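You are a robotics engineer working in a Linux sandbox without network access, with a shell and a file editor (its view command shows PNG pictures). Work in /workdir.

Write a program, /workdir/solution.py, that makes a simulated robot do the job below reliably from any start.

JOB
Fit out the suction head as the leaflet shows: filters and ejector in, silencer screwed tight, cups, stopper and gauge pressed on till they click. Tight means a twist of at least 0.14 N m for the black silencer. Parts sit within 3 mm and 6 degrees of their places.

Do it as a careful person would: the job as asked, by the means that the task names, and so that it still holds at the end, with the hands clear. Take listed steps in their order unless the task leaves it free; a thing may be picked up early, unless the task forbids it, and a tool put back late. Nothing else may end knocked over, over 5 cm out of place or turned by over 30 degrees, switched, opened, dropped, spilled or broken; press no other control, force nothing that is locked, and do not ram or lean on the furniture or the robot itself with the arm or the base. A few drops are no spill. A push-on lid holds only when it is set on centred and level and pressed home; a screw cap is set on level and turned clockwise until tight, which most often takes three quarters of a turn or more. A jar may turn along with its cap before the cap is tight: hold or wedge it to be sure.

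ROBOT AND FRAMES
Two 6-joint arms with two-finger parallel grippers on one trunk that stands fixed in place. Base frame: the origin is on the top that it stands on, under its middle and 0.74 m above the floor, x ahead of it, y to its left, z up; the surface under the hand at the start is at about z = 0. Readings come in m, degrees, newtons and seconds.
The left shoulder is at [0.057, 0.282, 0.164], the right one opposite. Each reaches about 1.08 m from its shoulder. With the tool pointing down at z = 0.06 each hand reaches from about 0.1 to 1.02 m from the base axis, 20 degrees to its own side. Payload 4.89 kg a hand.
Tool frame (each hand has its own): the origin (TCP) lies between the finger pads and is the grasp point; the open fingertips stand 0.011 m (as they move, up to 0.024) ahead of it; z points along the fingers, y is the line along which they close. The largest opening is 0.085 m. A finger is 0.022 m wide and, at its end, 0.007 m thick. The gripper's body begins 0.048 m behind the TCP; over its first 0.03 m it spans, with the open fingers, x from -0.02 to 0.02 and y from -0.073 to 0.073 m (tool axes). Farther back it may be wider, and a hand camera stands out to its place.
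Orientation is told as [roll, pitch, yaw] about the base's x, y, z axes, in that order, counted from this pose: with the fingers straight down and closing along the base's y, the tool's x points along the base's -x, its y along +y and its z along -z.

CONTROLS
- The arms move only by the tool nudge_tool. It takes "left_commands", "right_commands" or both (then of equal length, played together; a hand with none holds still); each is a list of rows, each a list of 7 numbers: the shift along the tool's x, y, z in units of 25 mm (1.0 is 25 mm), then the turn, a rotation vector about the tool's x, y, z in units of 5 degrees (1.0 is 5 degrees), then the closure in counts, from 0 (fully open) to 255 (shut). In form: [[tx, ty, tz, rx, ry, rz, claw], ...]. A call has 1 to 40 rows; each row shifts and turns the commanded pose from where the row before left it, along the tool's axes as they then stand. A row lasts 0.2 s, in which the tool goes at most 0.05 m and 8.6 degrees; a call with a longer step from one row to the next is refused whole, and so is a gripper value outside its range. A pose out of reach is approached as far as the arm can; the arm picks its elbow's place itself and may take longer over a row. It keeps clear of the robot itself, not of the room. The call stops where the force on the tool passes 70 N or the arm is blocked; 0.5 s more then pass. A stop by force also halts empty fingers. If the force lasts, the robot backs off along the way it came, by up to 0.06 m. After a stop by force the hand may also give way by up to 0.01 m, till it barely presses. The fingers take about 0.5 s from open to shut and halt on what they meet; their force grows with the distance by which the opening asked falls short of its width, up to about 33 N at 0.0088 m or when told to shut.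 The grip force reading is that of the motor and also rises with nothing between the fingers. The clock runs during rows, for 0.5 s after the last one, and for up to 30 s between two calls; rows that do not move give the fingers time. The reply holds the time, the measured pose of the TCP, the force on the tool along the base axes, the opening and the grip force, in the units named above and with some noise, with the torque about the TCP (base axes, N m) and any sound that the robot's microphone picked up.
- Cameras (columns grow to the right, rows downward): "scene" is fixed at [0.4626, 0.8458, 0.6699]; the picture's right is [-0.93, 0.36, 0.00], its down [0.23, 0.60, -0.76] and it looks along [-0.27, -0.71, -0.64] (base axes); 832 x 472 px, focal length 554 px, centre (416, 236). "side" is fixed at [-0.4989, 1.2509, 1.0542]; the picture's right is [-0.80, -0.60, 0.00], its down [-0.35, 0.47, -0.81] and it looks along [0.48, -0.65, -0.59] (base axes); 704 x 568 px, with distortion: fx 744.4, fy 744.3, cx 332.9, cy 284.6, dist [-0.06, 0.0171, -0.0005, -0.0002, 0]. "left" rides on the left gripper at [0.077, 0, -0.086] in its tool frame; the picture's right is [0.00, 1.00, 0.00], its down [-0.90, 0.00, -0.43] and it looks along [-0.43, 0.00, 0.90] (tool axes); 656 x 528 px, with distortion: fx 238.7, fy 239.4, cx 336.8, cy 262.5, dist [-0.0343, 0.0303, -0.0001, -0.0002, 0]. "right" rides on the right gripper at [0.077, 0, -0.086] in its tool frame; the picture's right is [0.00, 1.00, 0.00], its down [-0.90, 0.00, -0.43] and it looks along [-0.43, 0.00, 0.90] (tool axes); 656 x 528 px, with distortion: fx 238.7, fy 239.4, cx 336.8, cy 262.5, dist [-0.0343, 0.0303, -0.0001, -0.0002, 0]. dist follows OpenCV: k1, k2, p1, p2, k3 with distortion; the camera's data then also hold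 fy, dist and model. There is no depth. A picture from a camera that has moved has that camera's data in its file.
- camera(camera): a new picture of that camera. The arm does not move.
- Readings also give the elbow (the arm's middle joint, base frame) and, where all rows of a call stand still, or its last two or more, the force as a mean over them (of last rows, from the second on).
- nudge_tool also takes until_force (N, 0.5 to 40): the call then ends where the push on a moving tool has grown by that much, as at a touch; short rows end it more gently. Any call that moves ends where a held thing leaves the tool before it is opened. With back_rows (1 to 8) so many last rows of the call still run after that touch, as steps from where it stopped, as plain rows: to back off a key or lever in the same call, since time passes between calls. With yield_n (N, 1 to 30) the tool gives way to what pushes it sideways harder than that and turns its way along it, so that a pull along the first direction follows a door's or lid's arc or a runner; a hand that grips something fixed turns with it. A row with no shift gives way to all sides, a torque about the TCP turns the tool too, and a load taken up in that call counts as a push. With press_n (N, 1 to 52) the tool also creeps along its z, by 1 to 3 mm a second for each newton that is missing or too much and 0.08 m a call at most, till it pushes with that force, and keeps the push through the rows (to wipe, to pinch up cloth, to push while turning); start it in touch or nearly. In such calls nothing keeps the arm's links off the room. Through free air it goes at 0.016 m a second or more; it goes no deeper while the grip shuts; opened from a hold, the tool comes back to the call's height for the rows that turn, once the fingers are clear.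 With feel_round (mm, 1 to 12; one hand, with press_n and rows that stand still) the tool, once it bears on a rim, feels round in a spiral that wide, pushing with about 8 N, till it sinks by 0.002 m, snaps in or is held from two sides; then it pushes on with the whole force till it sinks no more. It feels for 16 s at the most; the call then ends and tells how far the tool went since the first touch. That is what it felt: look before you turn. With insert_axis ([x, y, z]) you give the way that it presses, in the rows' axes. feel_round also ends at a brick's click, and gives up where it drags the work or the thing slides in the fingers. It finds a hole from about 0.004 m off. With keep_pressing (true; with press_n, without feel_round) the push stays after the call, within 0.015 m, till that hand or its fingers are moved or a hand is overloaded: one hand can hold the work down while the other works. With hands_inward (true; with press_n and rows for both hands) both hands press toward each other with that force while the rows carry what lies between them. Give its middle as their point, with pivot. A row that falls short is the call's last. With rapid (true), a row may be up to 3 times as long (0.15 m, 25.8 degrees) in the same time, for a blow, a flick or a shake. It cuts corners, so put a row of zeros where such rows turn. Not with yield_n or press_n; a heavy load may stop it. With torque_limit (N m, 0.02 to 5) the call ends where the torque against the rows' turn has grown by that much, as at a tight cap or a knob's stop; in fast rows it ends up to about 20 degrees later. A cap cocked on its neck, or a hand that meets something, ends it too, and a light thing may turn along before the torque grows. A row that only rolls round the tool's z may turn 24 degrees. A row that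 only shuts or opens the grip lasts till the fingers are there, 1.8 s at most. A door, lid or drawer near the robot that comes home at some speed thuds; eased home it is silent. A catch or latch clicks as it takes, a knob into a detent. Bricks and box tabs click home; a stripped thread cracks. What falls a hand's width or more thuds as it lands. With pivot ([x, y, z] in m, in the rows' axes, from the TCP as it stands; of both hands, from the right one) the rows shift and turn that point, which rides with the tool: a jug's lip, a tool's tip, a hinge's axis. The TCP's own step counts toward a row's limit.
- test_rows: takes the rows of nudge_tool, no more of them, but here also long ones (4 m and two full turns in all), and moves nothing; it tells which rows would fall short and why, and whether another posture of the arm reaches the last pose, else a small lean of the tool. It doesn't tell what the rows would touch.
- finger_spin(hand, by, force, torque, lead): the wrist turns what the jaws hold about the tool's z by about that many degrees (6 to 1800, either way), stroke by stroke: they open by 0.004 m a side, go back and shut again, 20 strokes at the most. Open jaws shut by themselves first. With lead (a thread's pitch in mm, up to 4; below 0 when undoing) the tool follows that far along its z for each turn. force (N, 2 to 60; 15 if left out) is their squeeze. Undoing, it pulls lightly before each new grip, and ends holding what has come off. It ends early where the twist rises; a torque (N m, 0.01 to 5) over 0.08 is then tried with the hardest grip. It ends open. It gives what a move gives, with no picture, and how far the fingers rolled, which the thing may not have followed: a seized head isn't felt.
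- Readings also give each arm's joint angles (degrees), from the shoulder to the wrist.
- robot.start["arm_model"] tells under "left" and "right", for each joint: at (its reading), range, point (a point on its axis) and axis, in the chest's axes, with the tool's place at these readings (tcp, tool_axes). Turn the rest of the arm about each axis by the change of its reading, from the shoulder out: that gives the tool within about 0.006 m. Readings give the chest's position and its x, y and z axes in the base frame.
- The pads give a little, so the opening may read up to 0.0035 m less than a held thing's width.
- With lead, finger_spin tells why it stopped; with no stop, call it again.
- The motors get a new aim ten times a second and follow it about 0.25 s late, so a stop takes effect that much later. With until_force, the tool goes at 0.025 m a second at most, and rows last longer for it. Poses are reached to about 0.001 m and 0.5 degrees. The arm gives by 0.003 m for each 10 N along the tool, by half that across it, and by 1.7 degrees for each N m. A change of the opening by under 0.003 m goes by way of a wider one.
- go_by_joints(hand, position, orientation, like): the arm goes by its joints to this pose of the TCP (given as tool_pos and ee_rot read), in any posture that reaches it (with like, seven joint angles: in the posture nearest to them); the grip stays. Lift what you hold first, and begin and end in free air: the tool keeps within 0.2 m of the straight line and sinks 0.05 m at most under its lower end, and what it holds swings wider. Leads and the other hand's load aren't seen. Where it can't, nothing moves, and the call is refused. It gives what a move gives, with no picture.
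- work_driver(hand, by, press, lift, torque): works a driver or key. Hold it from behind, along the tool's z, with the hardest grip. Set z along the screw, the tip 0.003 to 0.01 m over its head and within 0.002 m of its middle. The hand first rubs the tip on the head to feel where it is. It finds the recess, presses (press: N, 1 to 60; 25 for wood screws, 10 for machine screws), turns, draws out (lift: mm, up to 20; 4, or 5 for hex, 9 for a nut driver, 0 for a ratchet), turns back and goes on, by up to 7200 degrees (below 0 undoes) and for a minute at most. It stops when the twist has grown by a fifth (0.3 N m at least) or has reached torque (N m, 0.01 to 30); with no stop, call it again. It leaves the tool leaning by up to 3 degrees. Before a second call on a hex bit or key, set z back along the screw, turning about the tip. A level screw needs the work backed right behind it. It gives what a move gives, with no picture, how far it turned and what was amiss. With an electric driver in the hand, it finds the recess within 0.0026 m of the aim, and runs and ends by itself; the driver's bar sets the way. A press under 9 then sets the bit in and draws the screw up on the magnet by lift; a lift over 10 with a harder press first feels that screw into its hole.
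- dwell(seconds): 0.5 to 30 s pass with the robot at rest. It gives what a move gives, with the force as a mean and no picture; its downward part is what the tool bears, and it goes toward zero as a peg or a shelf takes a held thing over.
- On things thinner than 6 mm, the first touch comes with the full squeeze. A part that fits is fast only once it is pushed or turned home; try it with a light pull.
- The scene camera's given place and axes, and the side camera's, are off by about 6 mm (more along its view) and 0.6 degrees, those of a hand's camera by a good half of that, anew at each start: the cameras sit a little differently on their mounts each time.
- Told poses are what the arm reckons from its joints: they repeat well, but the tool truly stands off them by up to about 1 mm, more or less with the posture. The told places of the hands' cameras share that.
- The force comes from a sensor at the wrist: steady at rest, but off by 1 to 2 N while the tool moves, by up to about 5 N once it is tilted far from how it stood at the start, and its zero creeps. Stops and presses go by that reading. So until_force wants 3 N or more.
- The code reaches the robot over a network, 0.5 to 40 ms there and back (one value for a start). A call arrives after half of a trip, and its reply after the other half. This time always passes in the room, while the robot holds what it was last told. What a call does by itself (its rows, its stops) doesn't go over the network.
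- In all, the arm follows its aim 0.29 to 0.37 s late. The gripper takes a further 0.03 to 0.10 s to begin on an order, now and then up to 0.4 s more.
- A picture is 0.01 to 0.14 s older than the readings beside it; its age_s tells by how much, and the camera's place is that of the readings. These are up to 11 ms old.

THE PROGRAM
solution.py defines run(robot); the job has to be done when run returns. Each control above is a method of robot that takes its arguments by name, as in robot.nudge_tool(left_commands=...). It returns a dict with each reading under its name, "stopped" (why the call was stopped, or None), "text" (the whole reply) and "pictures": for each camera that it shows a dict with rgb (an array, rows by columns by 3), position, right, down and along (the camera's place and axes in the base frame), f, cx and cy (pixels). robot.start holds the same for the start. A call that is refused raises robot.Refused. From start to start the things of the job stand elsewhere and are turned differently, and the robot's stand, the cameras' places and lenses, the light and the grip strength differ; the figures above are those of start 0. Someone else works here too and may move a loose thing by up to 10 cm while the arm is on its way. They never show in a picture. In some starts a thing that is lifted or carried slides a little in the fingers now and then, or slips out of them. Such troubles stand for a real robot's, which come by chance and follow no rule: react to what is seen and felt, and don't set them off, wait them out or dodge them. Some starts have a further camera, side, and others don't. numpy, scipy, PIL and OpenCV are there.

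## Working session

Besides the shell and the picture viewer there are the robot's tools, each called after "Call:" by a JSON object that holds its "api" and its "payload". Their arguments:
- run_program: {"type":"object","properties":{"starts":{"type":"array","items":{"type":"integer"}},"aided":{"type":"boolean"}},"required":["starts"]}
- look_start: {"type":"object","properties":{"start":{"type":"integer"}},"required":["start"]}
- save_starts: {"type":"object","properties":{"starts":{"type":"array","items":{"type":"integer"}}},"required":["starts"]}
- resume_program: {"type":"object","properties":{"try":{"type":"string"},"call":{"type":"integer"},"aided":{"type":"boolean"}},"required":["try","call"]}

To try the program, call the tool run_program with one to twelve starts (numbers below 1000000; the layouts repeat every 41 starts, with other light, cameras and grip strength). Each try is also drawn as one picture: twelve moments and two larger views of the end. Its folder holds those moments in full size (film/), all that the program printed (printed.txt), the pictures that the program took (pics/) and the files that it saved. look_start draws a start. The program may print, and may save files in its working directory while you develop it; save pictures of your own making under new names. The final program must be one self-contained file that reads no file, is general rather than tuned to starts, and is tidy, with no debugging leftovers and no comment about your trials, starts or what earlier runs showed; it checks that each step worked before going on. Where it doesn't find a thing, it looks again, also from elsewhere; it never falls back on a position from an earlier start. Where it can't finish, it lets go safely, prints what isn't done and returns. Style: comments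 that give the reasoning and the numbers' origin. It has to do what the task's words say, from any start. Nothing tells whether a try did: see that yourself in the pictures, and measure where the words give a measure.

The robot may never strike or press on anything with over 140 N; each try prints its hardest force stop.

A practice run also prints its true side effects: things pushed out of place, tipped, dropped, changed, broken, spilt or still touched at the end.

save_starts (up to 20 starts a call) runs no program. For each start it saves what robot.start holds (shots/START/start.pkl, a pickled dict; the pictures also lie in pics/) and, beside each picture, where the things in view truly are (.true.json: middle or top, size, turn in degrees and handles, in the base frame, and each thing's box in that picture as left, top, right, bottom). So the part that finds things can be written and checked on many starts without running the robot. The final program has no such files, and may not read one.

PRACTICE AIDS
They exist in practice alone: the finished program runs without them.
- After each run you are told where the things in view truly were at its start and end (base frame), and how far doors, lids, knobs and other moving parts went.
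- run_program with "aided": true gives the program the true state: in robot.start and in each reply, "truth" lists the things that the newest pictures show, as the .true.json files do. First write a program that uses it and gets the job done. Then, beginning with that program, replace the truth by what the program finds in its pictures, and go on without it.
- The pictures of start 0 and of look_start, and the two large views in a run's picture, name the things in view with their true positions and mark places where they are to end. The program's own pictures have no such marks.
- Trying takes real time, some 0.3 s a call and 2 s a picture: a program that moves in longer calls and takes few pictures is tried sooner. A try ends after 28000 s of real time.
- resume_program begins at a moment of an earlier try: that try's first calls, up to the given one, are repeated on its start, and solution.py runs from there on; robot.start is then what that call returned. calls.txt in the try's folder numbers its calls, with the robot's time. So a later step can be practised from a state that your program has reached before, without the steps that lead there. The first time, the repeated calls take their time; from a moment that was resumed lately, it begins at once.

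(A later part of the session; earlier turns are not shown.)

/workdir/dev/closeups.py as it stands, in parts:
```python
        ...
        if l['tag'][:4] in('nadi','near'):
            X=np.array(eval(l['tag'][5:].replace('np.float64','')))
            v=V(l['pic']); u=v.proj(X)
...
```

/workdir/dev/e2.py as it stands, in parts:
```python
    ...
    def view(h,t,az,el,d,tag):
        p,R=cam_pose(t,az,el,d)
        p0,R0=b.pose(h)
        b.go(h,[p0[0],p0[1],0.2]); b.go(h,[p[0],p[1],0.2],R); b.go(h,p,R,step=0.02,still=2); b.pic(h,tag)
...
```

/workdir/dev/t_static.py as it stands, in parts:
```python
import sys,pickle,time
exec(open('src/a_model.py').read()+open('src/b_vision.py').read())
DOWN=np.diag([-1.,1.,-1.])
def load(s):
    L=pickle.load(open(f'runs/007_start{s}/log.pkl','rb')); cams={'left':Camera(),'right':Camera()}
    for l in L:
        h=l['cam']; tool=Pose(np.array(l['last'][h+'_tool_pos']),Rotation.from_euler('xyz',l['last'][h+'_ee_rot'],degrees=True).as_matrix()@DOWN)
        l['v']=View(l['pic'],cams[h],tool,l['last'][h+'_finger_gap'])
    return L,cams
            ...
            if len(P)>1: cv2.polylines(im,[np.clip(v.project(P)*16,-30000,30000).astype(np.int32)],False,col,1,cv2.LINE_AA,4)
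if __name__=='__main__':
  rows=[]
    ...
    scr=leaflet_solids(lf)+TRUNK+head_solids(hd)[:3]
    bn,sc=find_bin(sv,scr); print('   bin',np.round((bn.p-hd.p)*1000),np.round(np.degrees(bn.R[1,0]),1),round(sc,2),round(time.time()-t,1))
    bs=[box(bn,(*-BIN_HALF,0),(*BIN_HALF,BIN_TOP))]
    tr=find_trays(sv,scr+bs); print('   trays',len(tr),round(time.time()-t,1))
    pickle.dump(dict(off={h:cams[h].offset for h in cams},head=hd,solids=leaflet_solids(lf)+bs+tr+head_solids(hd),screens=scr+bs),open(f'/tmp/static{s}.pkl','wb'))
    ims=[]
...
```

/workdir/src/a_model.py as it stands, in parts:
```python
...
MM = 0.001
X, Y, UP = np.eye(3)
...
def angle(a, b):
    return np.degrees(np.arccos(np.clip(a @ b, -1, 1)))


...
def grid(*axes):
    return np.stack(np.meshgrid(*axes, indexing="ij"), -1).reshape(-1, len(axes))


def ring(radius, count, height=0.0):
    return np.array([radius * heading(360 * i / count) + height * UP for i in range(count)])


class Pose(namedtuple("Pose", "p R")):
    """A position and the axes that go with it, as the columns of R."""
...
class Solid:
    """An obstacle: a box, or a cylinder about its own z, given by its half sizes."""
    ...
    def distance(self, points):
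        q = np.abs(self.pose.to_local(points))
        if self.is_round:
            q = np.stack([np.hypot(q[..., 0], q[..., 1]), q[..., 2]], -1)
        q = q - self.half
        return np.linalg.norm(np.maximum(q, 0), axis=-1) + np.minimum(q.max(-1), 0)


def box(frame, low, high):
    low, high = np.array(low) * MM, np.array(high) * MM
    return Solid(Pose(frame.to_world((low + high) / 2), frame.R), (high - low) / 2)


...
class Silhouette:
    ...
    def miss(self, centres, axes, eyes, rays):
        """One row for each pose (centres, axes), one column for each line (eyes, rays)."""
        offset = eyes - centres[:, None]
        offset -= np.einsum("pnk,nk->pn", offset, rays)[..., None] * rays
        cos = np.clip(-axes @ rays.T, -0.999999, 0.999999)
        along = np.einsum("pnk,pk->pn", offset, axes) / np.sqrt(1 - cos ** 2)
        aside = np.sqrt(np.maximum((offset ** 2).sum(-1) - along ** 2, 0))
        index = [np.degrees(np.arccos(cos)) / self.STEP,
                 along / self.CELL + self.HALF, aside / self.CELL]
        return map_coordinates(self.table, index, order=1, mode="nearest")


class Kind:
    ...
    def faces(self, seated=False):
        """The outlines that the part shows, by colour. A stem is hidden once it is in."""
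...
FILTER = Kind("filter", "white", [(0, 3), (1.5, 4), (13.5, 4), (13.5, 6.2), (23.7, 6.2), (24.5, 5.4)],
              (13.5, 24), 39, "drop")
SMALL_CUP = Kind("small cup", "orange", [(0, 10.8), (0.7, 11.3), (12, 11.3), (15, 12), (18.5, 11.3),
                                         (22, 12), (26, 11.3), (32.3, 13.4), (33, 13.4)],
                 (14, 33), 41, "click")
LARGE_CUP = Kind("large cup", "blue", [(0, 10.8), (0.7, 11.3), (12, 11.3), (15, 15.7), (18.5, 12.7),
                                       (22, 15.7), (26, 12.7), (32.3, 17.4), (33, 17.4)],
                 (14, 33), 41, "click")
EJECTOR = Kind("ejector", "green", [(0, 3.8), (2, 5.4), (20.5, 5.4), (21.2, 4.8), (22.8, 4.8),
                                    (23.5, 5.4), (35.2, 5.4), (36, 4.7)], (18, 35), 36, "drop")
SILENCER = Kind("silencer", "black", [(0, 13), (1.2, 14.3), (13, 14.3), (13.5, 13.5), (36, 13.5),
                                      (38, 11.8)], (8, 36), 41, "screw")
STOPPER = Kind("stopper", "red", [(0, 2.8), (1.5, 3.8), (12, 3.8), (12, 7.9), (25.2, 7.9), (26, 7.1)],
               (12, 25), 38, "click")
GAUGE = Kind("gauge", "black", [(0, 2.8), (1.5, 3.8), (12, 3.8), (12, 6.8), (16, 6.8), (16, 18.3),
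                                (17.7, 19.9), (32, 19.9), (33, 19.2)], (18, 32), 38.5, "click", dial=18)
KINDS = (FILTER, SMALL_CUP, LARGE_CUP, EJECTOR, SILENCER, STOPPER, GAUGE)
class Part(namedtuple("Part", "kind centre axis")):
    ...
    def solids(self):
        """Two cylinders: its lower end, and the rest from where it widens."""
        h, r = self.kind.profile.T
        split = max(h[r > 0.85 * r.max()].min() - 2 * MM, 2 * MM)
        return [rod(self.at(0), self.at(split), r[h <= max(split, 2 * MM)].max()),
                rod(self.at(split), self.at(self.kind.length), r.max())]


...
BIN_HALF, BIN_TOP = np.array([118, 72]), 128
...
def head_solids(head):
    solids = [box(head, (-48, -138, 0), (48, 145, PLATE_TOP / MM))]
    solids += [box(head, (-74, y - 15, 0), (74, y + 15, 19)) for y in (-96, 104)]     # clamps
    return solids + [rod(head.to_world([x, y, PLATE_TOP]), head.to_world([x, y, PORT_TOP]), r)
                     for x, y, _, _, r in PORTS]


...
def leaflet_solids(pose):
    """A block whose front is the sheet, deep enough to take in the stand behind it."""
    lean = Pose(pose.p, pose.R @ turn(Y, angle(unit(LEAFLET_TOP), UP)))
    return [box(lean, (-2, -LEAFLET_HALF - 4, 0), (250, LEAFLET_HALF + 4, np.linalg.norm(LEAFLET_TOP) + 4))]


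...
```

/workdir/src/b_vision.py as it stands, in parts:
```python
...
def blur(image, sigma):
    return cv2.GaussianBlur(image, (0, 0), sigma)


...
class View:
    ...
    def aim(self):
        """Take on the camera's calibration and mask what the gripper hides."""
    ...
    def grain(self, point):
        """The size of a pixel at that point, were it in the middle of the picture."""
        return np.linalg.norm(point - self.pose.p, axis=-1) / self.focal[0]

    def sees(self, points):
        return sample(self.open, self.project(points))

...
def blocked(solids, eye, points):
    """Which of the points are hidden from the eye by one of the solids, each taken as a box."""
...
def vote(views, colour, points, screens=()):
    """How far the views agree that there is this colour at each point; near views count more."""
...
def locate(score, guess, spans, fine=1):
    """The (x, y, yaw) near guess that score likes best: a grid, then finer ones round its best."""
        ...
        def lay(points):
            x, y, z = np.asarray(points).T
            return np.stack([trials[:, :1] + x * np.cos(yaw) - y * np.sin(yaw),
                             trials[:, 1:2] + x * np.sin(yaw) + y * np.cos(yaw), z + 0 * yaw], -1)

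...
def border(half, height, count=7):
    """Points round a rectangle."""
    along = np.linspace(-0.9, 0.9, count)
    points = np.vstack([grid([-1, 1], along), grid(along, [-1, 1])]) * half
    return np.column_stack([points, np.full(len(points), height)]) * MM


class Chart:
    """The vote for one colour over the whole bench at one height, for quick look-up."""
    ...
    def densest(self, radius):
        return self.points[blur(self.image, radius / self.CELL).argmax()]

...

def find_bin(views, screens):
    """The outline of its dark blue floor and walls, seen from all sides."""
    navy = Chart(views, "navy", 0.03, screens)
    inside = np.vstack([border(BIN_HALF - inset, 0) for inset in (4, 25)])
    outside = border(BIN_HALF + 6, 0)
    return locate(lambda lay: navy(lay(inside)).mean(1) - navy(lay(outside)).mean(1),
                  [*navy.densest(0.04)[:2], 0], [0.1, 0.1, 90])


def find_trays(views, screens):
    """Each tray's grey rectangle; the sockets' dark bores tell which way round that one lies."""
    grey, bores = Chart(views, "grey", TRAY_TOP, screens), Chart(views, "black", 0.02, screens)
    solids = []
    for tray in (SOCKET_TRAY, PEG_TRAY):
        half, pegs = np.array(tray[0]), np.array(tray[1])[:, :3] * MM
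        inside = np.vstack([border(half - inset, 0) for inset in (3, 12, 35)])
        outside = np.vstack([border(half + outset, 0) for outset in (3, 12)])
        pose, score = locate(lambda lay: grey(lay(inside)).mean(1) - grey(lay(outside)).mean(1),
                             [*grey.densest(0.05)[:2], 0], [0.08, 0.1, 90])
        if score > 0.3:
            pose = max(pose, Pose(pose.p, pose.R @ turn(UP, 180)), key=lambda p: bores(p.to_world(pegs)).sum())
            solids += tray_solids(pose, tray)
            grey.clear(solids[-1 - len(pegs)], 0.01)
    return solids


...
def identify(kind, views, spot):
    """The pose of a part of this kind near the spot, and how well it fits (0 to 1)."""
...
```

View /workdir/pics/a.png

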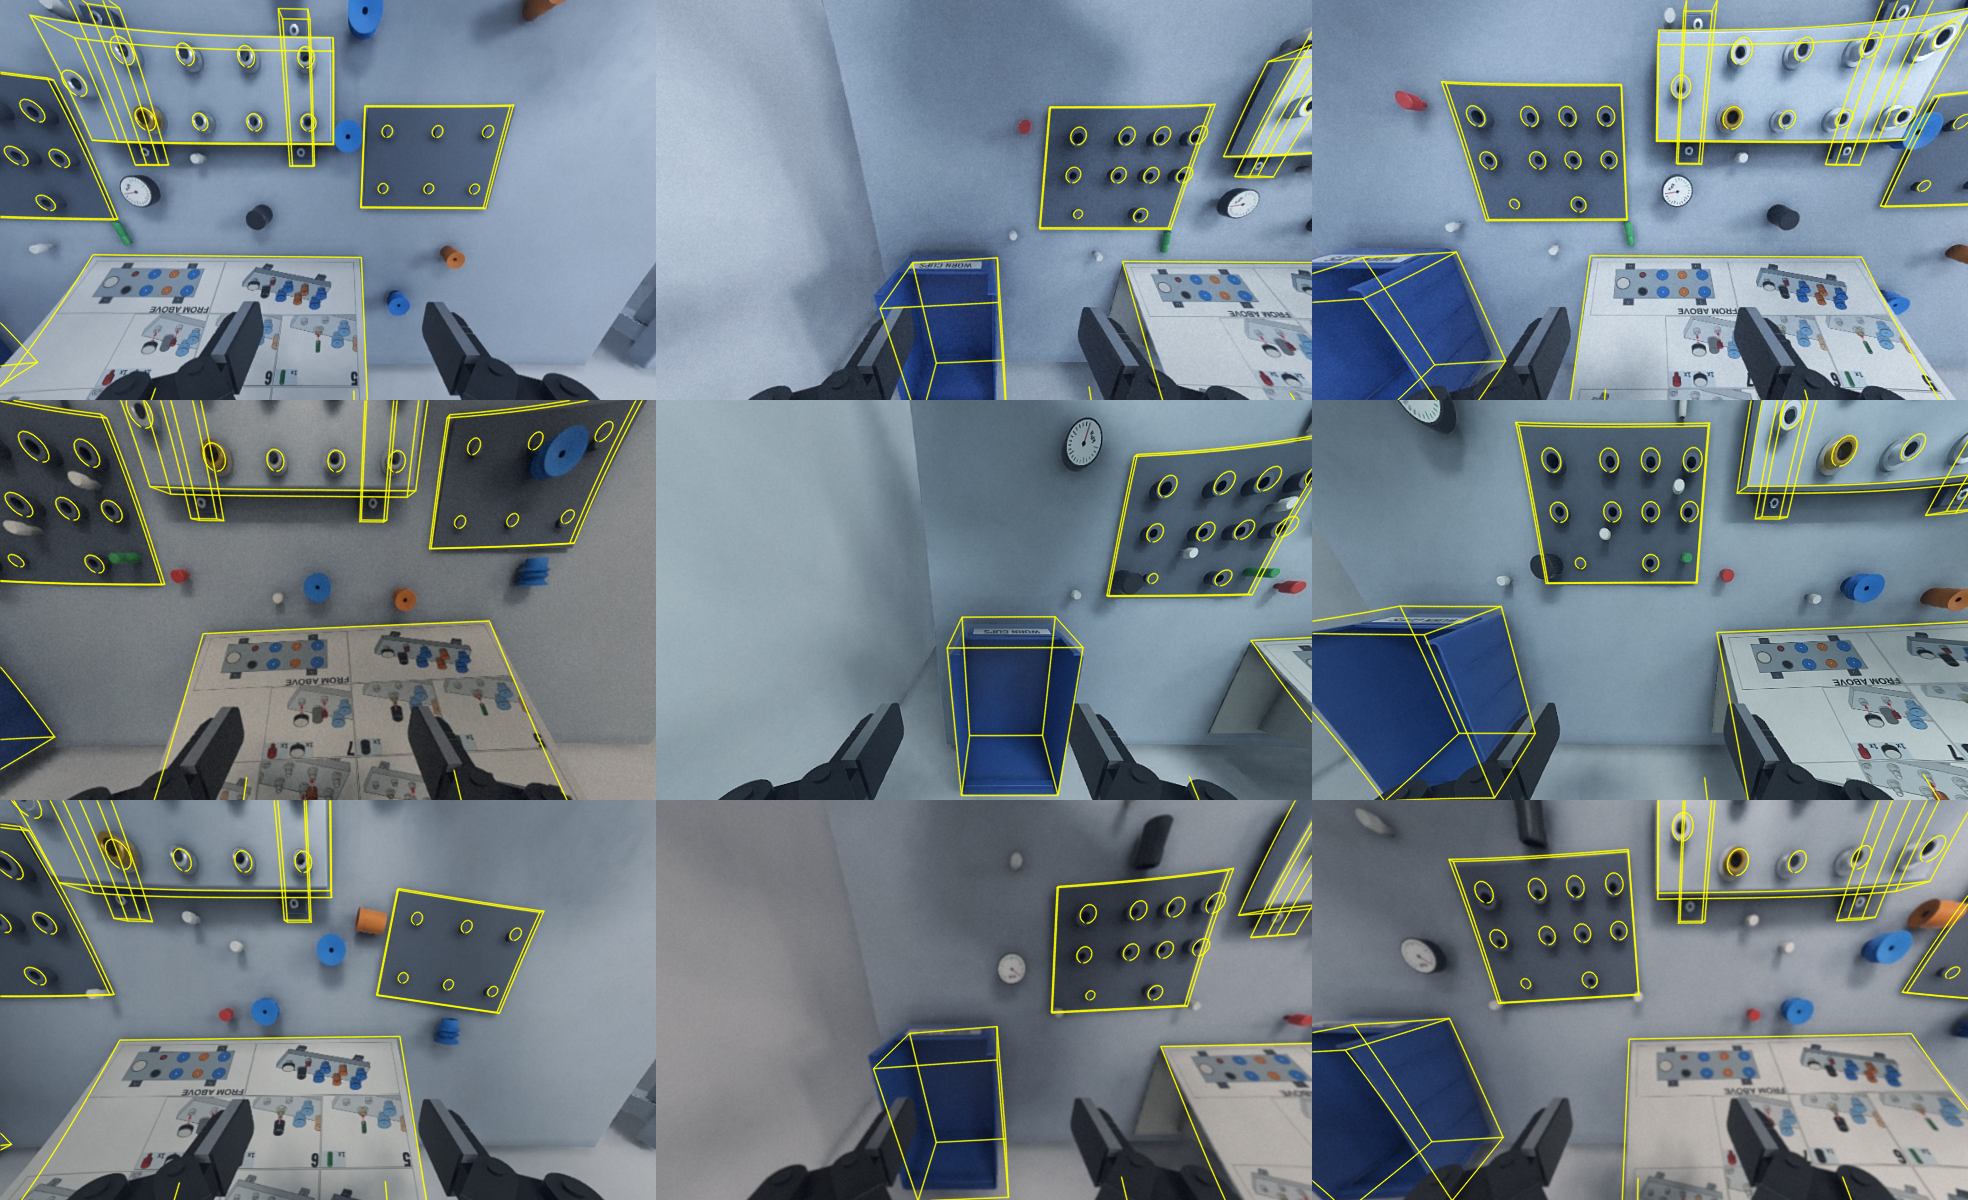

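```bash
cd /workdir; python - <<'E'
s=open('src/b_vision.py').read()
i=s.index("def find_bin"); j=s.index("def find_trays")
s=s[:i]+'''def find_bin(views, screens):
    """Dark blue just inside its foot and the rims of its sides, and none just outside."""
    def rim(inset):
        sides = grid(np.linspace(-0.6, 0.6, 5) * BIN_HALF[0], [-1, 1], [BIN_TOP - 6]) * [1, BIN_HALF[1] - inset, 1]
        return np.vstack([border(BIN_HALF - inset, 3, 5), sides * MM])

    spot = Chart(views, "navy", 0.03, screens).densest(0.04)
    views = [view for view in views if view.sees(spot + ring(0.07, 6)).any()]
    inside, outside = rim(7), rim(-5)
    pose, score = locate(lambda lay: vote(views, "navy", lay(inside)).mean(1)
                         - vote(views, "navy", lay(outside)).mean(1), [*spot[:2], 0], [0.08, 0.06, 48])
    return [box(pose, (*-BIN_HALF, 0), (*BIN_HALF, BIN_TOP))] if score > 0.1 else []


'''+s[j:]
s+='''

def find_parts(views, screens, low, high):
    """The loose parts between two corners of the bench, each with how well it fits."""
    xs, ys = np.arange(low[0], high[0], 2 * MM), np.arange(low[1], high[1], 2 * MM)
    found = []
    for colour in ("blue", "orange", "green", "red", "white", "black"):
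        kinds = [kind for kind in KINDS if colour in kind.faces()]
        # A part's middle shows in its colour from all sides. It lies lower the thinner the part.
        scores, spots = [], []
        for height in np.array([0.5, 1.3, 2]) * min(kind.width for kind in kinds):
            points = grid(xs, ys, [min(height, 0.03)])
            votes = vote(views, colour, points, screens).reshape(len(xs), -1)
            scores.append(blur(votes, min(kind.width for kind in kinds) / 8 / MM))
            spots.append(points.reshape(len(xs), -1, 3))
        scores, spots = np.array(scores), np.array(spots)
        peaks = (scores == maximum_filter(scores, (5, 7, 7))) & (scores > 0.3)
        for spot in spots[peaks][np.argsort(-scores[peaks])][:14]:
            if any(solid.distance(spot) < 2 * MM for part, fit in found if fit > 0.4 for solid in part.solids()):
                continue
            near = [view for view in views if view.sees(spot[None])[0] > 0.5
                    and not blocked(screens, view.pose.p, spot[None])[0]]
            near = sorted(near, key=lambda view: view.grain(spot))[:4]
            found += [identify(kind, near, spot) for kind in kinds]
    parts = []
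    for part, fit in sorted(found, key=lambda pair: -pair[1]):
        if fit > 0.1 and not any(solid.distance(part.centre) < 2 * MM for other, _ in parts for solid in other.solids()):
            parts.append((part, fit))
    return parts
'''
open('src/b_vision.py','w').write(s)
s=open('dev/t_static.py').read()
s=s.replace("bn,sc=find_bin(sv,scr); print('   bin',np.round((bn.p-hd.p)*1000),np.round(np.degrees(bn.R[1,0]),1),round(sc,2),round(time.time()-t,1))\n    bs=[box(bn,(*-BIN_HALF,0),(*BIN_HALF,BIN_TOP))]","bs=find_bin(sv,scr); bn=bs[0].pose; print('   bin',np.round((bn.p-hd.p)*1000),np.round(np.degrees(bn.R[1,0]),1),round(time.time()-t,1))")
s=s.replace("solids=leaflet_solids(lf)+bs+tr+head_solids(hd),screens=scr+bs","screens=[(x.pose.p,x.pose.R,x.half,x.is_round) for x in scr+bs]").replace("head=hd,","head=tuple(hd),")
open('dev/t_static.py','w').write(s)
E
cat > dev/t_parts.py <<'E'
import sys; args=sys.argv[1:]
exec(open('dev/t_static.py').read().split("if __name__")[0])
NAME={'white filter':FILTER,'small suction cup':SMALL_CUP,'large suction cup':LARGE_CUP,'green ejector cartridge':EJECTOR,'black silencer':SILENCER,'red stopper':STOPPER,'vacuum gauge':GAUGE}
def report(parts,T,only=None):
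    out=[]; used=set()
    for t in T:
        c=[(np.linalg.norm(p.centre-t['centre']),i) for i,(p,f) in enumerate(parts) if p.kind is NAME[t['name']]]
        if not c or min(c)[0]>0.02: out.append(f"MISSED {t['name']} {t['centre']} T{t['tilt']}"); continue
        i=min(c)[1]; used.add(i); p,f=parts[i]; e=(p.centre-t['centre'])*1000
        out.append(f"{p.kind.name[:5]} {e[0]:.1f},{e[1]:.1f},{e[2]:.1f} f{f:.2f}"+(f" T{angle(p.axis,UP):.0f}/{t['tilt']} h{np.degrees(np.arctan2(p.axis[1],p.axis[0])):.0f}" if t['tilt'] or p.axis[2]<1 else ''))
    out+=[f"FALSE {p.kind.name} {np.round(p.centre,3)} T{angle(p.axis,UP):.0f} f{f:.2f}" for i,(p,f) in enumerate(parts) if i not in used]
    return '; '.join(out)
if __name__=='__main__':
  for s in (3,4,9,11,12,15):
    L,cams=load(s); D=pickle.load(open(f'/tmp/static{s}.pkl','rb')); scr=[Solid(Pose(a,b),c,d) for a,b,c,d in D['screens']]
    for h in cams: cams[h].offset=D['off'][h]
    for l in L: l['v'].aim()
    T=list({(t['name'],tuple(t['centre'])):t for l in L for t in l['truth'] if t['name'] in NAME}.values())
    t0=time.time()
    if 'survey' in args:
        parts=find_parts([l['v'] for l in L if l['tag'] in('survey','calib')],scr,(0.03,-0.68),(0.66,0.68))
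        print(s,round(time.time()-t0,1),report(parts,T))
    if 'near' in args:
        o=[]
        for i,l in enumerate(L):
            if l['tag'][:4]=='nadi':
                X0=np.array(eval(l['tag'][5:].replace('np.float64',''))); t=[t for t in T if np.allclose(t['centre'],X0)][0]
                o.append(report([identify(NAME[t['name']],[l['v'],L[i+1]['v']],X0+[0.003,-0.002,0])],[t]))
        print(s,round(time.time()-t0,1),'; '.join(o))
E
export OMP_NUM_THREADS=1; python dev/t_static.py | grep bin; python dev/t_parts.py near & python dev/t_parts.py survey > /tmp/o2; wait; cat /tmp/o2
```

```text
   bin [ 308. -527.   64.] 0.7 5.4
   bin [ 309. -532.   64.] -3.4 5.0
   bin [ 323. -521.   64.] 0.0 4.9
   bin [ 307. -526.   64.] 0.7 4.7
   bin [ 306. -529.   64.] -0.4 5.0
   bin [ 308. -534.   64.] -2.2 5.0Traceback (most recent call last):
  File "/workdir/dev/t_parts.py", line 28, in <module>
    o.append(report([identify(NAME[t['name']],[l['v'],L[i+1]['v']],X0+[0.003,-0.002,0])],[t]))
                     ~~~~~~~~^^^^^^^^^^^^^^^^^^^^^^^^^^^^^^^^^^^^^^^^^^^^^^^^^^^^^^^^^^
  File "<string>", line 724, in identify
  File "<string>", line 694, in match
  File "<string>", line 130, in miss
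ValueError: non-broadcastable output operand with shape (1,1,3) doesn't match the broadcast shape (1,9409,3)
Traceback (most recent call last):
  File "/workdir/dev/t_parts.py", line 21, in <module>
    parts=find_parts([l['v'] for l in L if l['tag'] in('survey','calib')],scr,(0.03,-0.68),(0.66,0.68))
  File "<string>", line 749, in find_parts
  File "<string>", line 724, in identify
  File "<string>", line 694, in match
  File "<string>", line 130, in miss
ValueError: non-broadcastable output operand with shape (1,1,3) doesn't match the broadcast shape (1,4761,3)
```

```bash
cd /workdir; sed -i 's/        offset -= np.einsum("pnk,nk->pn", offset, rays)\[..., None\] \* rays/        offset = offset - (offset * rays).sum(-1, keepdims=True) * rays/' src/a_model.py
export OMP_NUM_THREADS=1; python dev/t_parts.py near & python dev/t_parts.py survey > /tmp/o2; wait; cat /tmp/o2
```

```text
3 3.8 large -0.1,-0.4,-0.0 f0.63 T3/0 h57; silen 0.1,0.1,0.1 f0.77 T1/0 h15; eject -0.6,-0.3,0.6 f0.79 T91/90 h9; filte 0.2,-0.5,0.5 f0.63 T8/0 h-174; gauge -1.1,-0.9,-0.5 f0.53
4 2.8 large -0.4,-0.3,0.6 f0.64 T87/85 h3; filte 1.0,-0.1,0.6 f0.71 T9/0 h172; large 0.0,-0.2,-0.3 f0.65 T1/0 h-22; small 0.3,0.2,-0.3 f0.68 T1/0 h-103; filte 0.6,0.2,0.3 f0.63 T91/90 h179; filte 3.1,0.9,0.6 f0.49 T8/0 h-176; filte 1.2,0.5,-2.2 f0.87 T3/0 h172; eject 0.9,0.2,-0.3 f0.95 T179/0 h-62; silen 1.3,-0.0,-2.0 f0.63 T1/0 h22; stopp 1.0,0.2,0.1 f0.68 T2/0 h147
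9 1.8 small 0.3,0.2,0.7 f0.63 T88/86 h-98; large -0.2,0.5,0.1 f0.66 T85/85 h-1; filte -0.8,1.0,7.3 f0.77 T168/0 h-2; large -0.5,-0.2,-0.1 f0.65 T2/0 h44; filte 2.4,0.9,-2.8 f0.77 T7/0 h-162; filte 3.0,2.1,0.6 f0.63 T10/0 h-173; stopp 1.4,1.5,7.5 f0.91 T174/0 h16; gauge 1.3,-0.3,-0.4 f0.40 T2/0 h157
11 2.1 large -0.9,0.2,-0.5 f0.74 T0/1 h0; small 0.2,0.9,-0.2 f0.63 T2/0 h-145; large -1.4,0.5,-0.5 f0.74; filte -0.2,0.6,0.2 f0.51 T88/80 h98; filte -0.3,1.1,2.9 f0.49 T174/0 h22; filte -0.4,0.8,-1.9 f0.88 T2/0 h-169; gauge -0.8,0.8,-0.5 f0.48
12 2.3 filte 0.5,1.5,0.6 f0.53 T10/0 h-179; eject -1.0,1.9,0.1 f0.66 T1/0 h-142; large -1.2,1.5,-0.4 f0.63 T1/0 h-4; small -0.7,1.4,-0.4 f0.64 T1/0 h159; gauge -0.6,1.5,0.5 f0.44 T46/47 h168; filte 0.4,1.7,-2.7 f0.87 T2/0 h163; filte 1.4,2.3,0.6 f0.57 T10/0 h-177; stopp 0.8,1.3,0.2 f0.68 T5/0 h178
15 2.0 filte 0.1,-0.1,0.6 f0.69 T15/20 h23; small -0.2,-0.5,-0.4 f0.67 T0/0 h170; large -1.0,-0.0,-0.2 f0.61 T1/0 h31; filte -1.2,-0.5,0.1 f0.49 T106/105 h60; silen -1.2,-0.2,-0.4 f0.51 T14/14 h89; filte -0.9,-0.1,-2.2 f0.92 T4/0 h-162; eject -0.3,-0.1,0.1 f0.71 T179/0 h-50; gauge -1.3,-0.5,-0.4 f0.48 T1/0 h168
3 87.3 MISSED white filter [0.223, -0.13, 0.012] T0; MISSED white filter [0.109, -0.053, 0.012] T0; filte -1.9,-1.2,0.2 f0.50; MISSED white filter [0.138, -0.304, 0.012] T0; MISSED white filter [0.442, -0.429, 0.012] T0; MISSED white filter [0.351, -0.033, 0.012] T0; eject -1.0,-1.9,0.7 f0.75 T91/90 h8; large -3.8,-3.6,-0.5 f0.80; small -0.4,-2.9,-0.3 f0.95 T1/0 h100; large 1.4,-0.2,-0.5 f0.63; large 0.8,-3.6,-0.5 f0.96; small -1.5,-0.6,-0.5 f0.68; large -0.6,-3.9,-0.5 f0.43; silen -1.6,-0.5,-0.0 f0.79; stopp -3.0,-1.5,-0.0 f0.74; gauge -0.7,-2.0,-0.5 f0.41 T1/0 h-176; FALSE filter [ 0.378 -0.115  0.033] T70 f0.43; FALSE filter [ 0.499 -0.212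  0.007] T92 f0.37; FALSE filter [0.496 0.161 0.012] T78 f0.36; FALSE filter [ 0.486 -0.092  0.018] T88 f0.34; FALSE filter [0.495 0.054 0.021] T46 f0.34; FALSE filter [ 0.492 -0.155  0.011] T71 f0.30; FALSE filter [ 0.499 -0.114  0.007] T93 f0.30; FALSE filter [ 0.485 -0.042  0.022] T84 f0.30; FALSE filter [0.263 0.646 0.009] T108 f0.25; FALSE gauge [ 0.475 -0.009  0.049] T46 f0.23; FALSE silencer [ 0.31  -0.183  0.019] T88 f0.22; FALSE silencer [ 0.35  -0.237  0.03 ] T37 f0.20; FALSE silencer [ 0.312 -0.357  0.023] T33 f0.15; FALSE filter [0.497 0.001 0.009] T85 f0.15
4 79.2 MISSED white filter [0.403, 0.078, 0.012] T0; MISSED white filter [0.382, -0.338, 0.012] T0; MISSED white filter [0.281, -0.114, 0.018] T0; MISSED white filter [0.18, -0.071, 0.012] T0; MISSED white filter [0.328, -0.199, 0.018] T0; MISSED white filter [0.207, -0.112, 0.006] T90; eject 0.4,-1.2,-2.1 f0.85 T1/0 h115; large 0.5,-0.2,-0.5 f0.73; small -1.9,-3.1,-0.0 f0.47 T3/0 h46; large -1.6,-2.0,-2.6 f0.93 T2/0 h-81; large -0.7,-0.5,-0.5 f0.80; small -1.6,-1.9,-0.5 f0.69; large -1.1,-2.1,-0.2 f0.79 T85/85 h3; silen -0.3,-1.6,-2.6 f0.79 T1/0 h27; stopp -3.7,4.8,2.5 f0.81 T94/0 h-50; MISSED vacuum gauge [0.222, -0.359, 0.017] T0; FALSE gauge [0.262 0.347 0.031] T86 f0.59; FALSE silencer [0.256 0.326 0.053] T0 f0.41; FALSE filter [0.446 0.22  0.014] T48 f0.40; FALSE filter [0.442 0.347 0.007] T93 f0.37; FALSE filter [0.429 0.104 0.033] T36 f0.33; FALSE filter [0.449 0.255 0.015] T36 f0.33; FALSE filter [ 0.456 -0.019  0.01 ] T77 f0.32; FALSE filter [0.433 0.064 0.03 ] T83 f0.30; FALSE filter [0.449 0.043 0.014] T81 f0.29; FALSE silencer [0.241 0.417 0.036] T52 f0.29; FALSE filter [0.449 0.144 0.046] T0 f0.28; FALSE filter [0.432 0.081 0.03 ] T72 f0.26; FALSE silencer [ 0.295 -0.119  0.039] T43 f0.22; FALSE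 gauge [0.431 0.185 0.039] T49 f0.17; FALSE gauge [0.449 0.343 0.024] T42 f0.16; FALSE gauge [0.444 0.048 0.041] T105 f0.15; FALSE gauge [ 0.456 -0.017  0.026] T61 f0.15; FALSE filter [0.454 0.184 0.007] T73 f0.14
9 72.5 MISSED white filter [0.407, -0.364, 0.018] T0; MISSED white filter [0.176, -0.307, 0.012] T0; MISSED white filter [0.228, -0.431, 0.012] T0; filte 2.3,2.0,5.4 f0.47 T169/0 h-56; filte 2.2,1.9,4.1 f0.46 T169/0 h-1; filte 1.0,-0.4,-5.7 f0.69; eject -4.6,-13.6,-12.0 f0.49 T92/0 h-105; large 1.1,-2.3,-0.5 f0.74; small 1.2,-2.9,6.7 f0.15 T52/86 h-81; large -2.1,-1.3,-0.2 f0.70 T84/85 h-1; large -1.8,-1.1,-0.4 f0.74 T1/0 h-6; small -1.6,-2.6,-0.5 f0.56; large 1.1,2.1,-0.5 f0.73; silen -1.1,-2.5,0.1 f0.48 T91/90 h175; stopp 1.1,3.0,-0.0 f0.63; gauge 2.8,0.0,-0.5 f0.49; FALSE gauge [ 0.473 -0.038  0.028] T98 f0.60; FALSE filter [ 0.469 -0.001  0.013] T84 f0.40; FALSE gauge [ 0.328 -0.336  0.023] T93 f0.39; FALSE filter [0.466 0.116 0.012] T76 f0.35; FALSE filter [0.468 0.039 0.012] T80 f0.34; FALSE filter [ 0.473 -0.157  0.009] T74 f0.33; FALSE filter [0.467 0.075 0.021] T97 f0.32; FALSE filter [0.255 0.648 0.006] T89 f0.26; FALSE silencer [ 0.07 -0.02  0.05] T51 f0.21; FALSE silencer [ 0.29  -0.342  0.025] T56 f0.20; FALSE silencer [ 0.287 -0.266  0.018] T108 f0.17; FALSE silencer [ 0.274 -0.175  0.034] T39 f0.16; FALSE gauge [ 0.064 -0.024  0.026] T70 f0.16; FALSE gauge [0.473 0.12  0.027] T87 f0.11; FALSE gauge [ 0.485 -0.154  0.014] T46 f0.11
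11 78.7 MISSED white filter [0.217, -0.361, 0.012] T0; MISSED white filter [0.346, -0.007, 0.012] T0; MISSED white filter [0.38, -0.169, 0.006] T80; filte -2.6,-1.0,-2.2 f0.71 T3/0 h49; filte 2.9,0.5,0.6 f0.41 T13/0 h171; MISSED white filter [0.473, 0.007, 0.012] T0; eject -1.1,-2.7,0.0 f0.53 T179/0 h-97; large -2.0,-0.3,-0.5 f0.65; small -2.1,-0.7,-0.5 f0.66; large -2.6,-0.8,-0.5 f0.65; large -0.6,0.0,-0.5 f0.64 T0/1 h0; small -2.4,-0.6,-0.5 f0.61; large -1.8,0.2,-0.5 f0.98; silen -2.8,0.7,0.2 f0.82 T1/0 h34; stopp -0.1,1.1,-0.0 f0.97; gauge -2.1,2.2,-0.5 f0.50; FALSE gauge [ 0.503 -0.01   0.045] T106 f0.81; FALSE filter [ 0.406 -0.151  0.033] T67 f0.50; FALSE filter [ 0.519 -0.11   0.009] T92 f0.42; FALSE filter [ 0.521 -0.141  0.018] T166 f0.38; FALSE filter [0.52  0.021 0.012] T0 f0.35; FALSE filter [ 0.517 -0.072  0.01 ] T80 f0.32; FALSE large cup [0.527 0.015 0.05 ] T0 f0.30; FALSE filter [0.513 0.164 0.011] T91 f0.29; FALSE filter [0.235 0.646 0.009] T59 f0.27; FALSE filter [0.515 0.063 0.012] T84 f0.27; FALSE filter [ 0.505 -0.011  0.022] T88 f0.24; FALSE silencer [ 0.304 -0.234  0.014] T91 f0.24; FALSE filter [ 0.516 -0.021  0.01 ] T75 f0.20; FALSE silencer [0.332 0.23  0.02 ] T82 f0.19; FALSE silencer [ 0.309 -0.186  0.015] T97 f0.16; FALSE large cup [ 0.522 -0.044  0.05 ] T0 f0.16; FALSE gauge [ 0.307 -0.365  0.018] T67 f0.14; FALSE gauge [ 0.536 -0.139  0.026] T59 f0.13; FALSE gauge [0.525 0.08  0.019] T48 f0.12; FALSE gauge [ 0.516 -0.115  0.028] T48 f0.12; FALSE gauge [ 0.509 -0.067  0.036] T104 f0.11; FALSE gauge [ 0.3   -0.204  0.021] T68 f0.11; FALSE gauge [0.524 0.153 0.025] T92 f0.10
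12 87.0 MISSED white filter [0.243, -0.341, 0.012] T0; MISSED white filter [0.363, 0.009, 0.012] T0; MISSED white filter [0.357, -0.281, 0.018] T0; filte -0.1,2.4,6.1 f0.60 T164/0 h-27; MISSED white filter [0.21, -0.304, 0.012] T0; filte -0.4,2.4,6.2 f0.66 T166/0 h3; eject -2.1,1.6,-0.0 f0.63; large -2.3,2.1,-0.5 f0.73; small -2.8,0.1,-0.5 f0.86; large -2.0,-0.2,-0.5 f0.69; large -2.9,0.7,-0.4 f0.73 T1/0 h-18; small -1.2,0.9,-0.5 f0.66; large -1.6,-0.7,-0.5 f0.96; silen -0.5,-1.3,0.1 f0.77 T0/0 h-17; stopp -1.7,-0.9,0.1 f0.76 T2/0 h136; gauge -2.6,4.2,2.1 f0.12 T53/47 h-176; FALSE gauge [0.509 0.013 0.041] T106 f0.53; FALSE filter [ 0.269 -0.093  0.046] T0 f0.47; FALSE filter [ 0.504 -0.043  0.022] T61 f0.33; FALSE filter [0.518 0.213 0.013] T90 f0.33; FALSE silencer [ 0.29  -0.111  0.038] T50 f0.31; FALSE filter [0.524 0.157 0.017] T149 f0.28; FALSE filter [ 0.509 -0.027  0.018] T68 f0.27; FALSE silencer [ 0.36  -0.305  0.023] T31 f0.27; FALSE filter [ 0.521 -0.113  0.007] T72 f0.26; FALSE silencer [ 0.31  -0.181  0.029] T37 f0.25; FALSE filter [0.512 0.012 0.015] T80 f0.25; FALSE filter [0.511 0.124 0.019] T51 f0.23; FALSE silencer [ 0.351 -0.184  0.027] T42 f0.21; FALSE gauge [0.517 0.158 0.023] T51 f0.17; FALSE gauge [0.512 0.056 0.037] T111 f0.17; FALSE gauge [0.523 0.127 0.027] T111 f0.16; FALSE filter [0.526 0.115 0.007] T72 f0.14; FALSE gauge [ 0.532 -0.104  0.023] T39 f0.13; FALSE filter [0.528 0.067 0.006] T79 f0.13; FALSE gauge [0.497 0.089 0.044] T50 f0.13; FALSE gauge [ 0.322 -0.303  0.024] T112 f0.13; FALSE gauge [0.53  0.206 0.026] T73 f0.11
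15 93.0 MISSED white filter [0.213, 0.035, 0.012] T20; MISSED white filter [0.102, -0.206, 0.012] T0; MISSED white filter [0.468, -0.195, 0.012] T0; MISSED white filter [0.515, -0.263, 0.012] T0; MISSED white filter [0.362, -0.029, 0.009] T105; MISSED white filter [0.42, -0.151, 0.018] T0; eject -2.3,-1.8,0.0 f0.81 T0/0 h7; large -4.7,-1.0,-0.5 f0.85; small -1.8,-2.8,-0.4 f0.58 T1/0 h-177; large -0.5,-3.1,-0.5 f0.39; large -3.0,-2.4,-0.5 f0.86; small -4.1,2.3,-0.5 f0.62; large -2.8,-0.6,-0.5 f0.81; silen -1.4,-1.4,-0.4 f0.59 T14/14 h91; stopp -1.2,-1.9,0.2 f0.64 T6/0 h113; gauge -2.3,-1.8,-0.4 f0.52 T2/0 h-20; FALSE filter [ 0.492 -0.014  0.006] T85 f0.46; FALSE filter [0.509 0.224 0.021] T42 f0.40; FALSE gauge [0.483 0.083 0.042] T103 f0.40; FALSE filter [0.496 0.078 0.015] T87 f0.35; FALSE filter [ 0.489 -0.044  0.006] T85 f0.32; FALSE filter [0.494 0.03  0.007] T93 f0.28; FALSE filter [0.496 0.191 0.021] T64 f0.27; FALSE filter [0.486 0.057 0.016] T88 f0.26; FALSE filter [ 0.375 -0.626  0.012] T59 f0.25; FALSE gauge [ 0.339 -0.048  0.025] T74 f0.22; FALSE filter [ 0.212 -0.551  0.015] T47 f0.21; FALSE gauge [0.483 0.127 0.048] T107 f0.19; FALSE gauge [ 0.352 -0.083  0.034] T111 f0.19; FALSE large cup [0.497 0.044 0.05 ] T0 f0.17; FALSE filter [ 0.314 -0.629  0.007] T95 f0.17; FALSE gauge [0.51  0.229 0.03 ] T81 f0.16; FALSE gauge [0.496 0.166 0.033] T41 f0.15; FALSE gauge [0.502 0.193 0.031] T98 f0.13; FALSE filter [0.513 0.175 0.006] T78 f0.12; FALSE silencer [ 0.313 -0.21   0.032] T35 f0.11; FALSE gauge [0.33  0.212 0.045] T72 f0.11; FALSE filter [ 0.291 -0.633  0.006] T88 f0.10
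```

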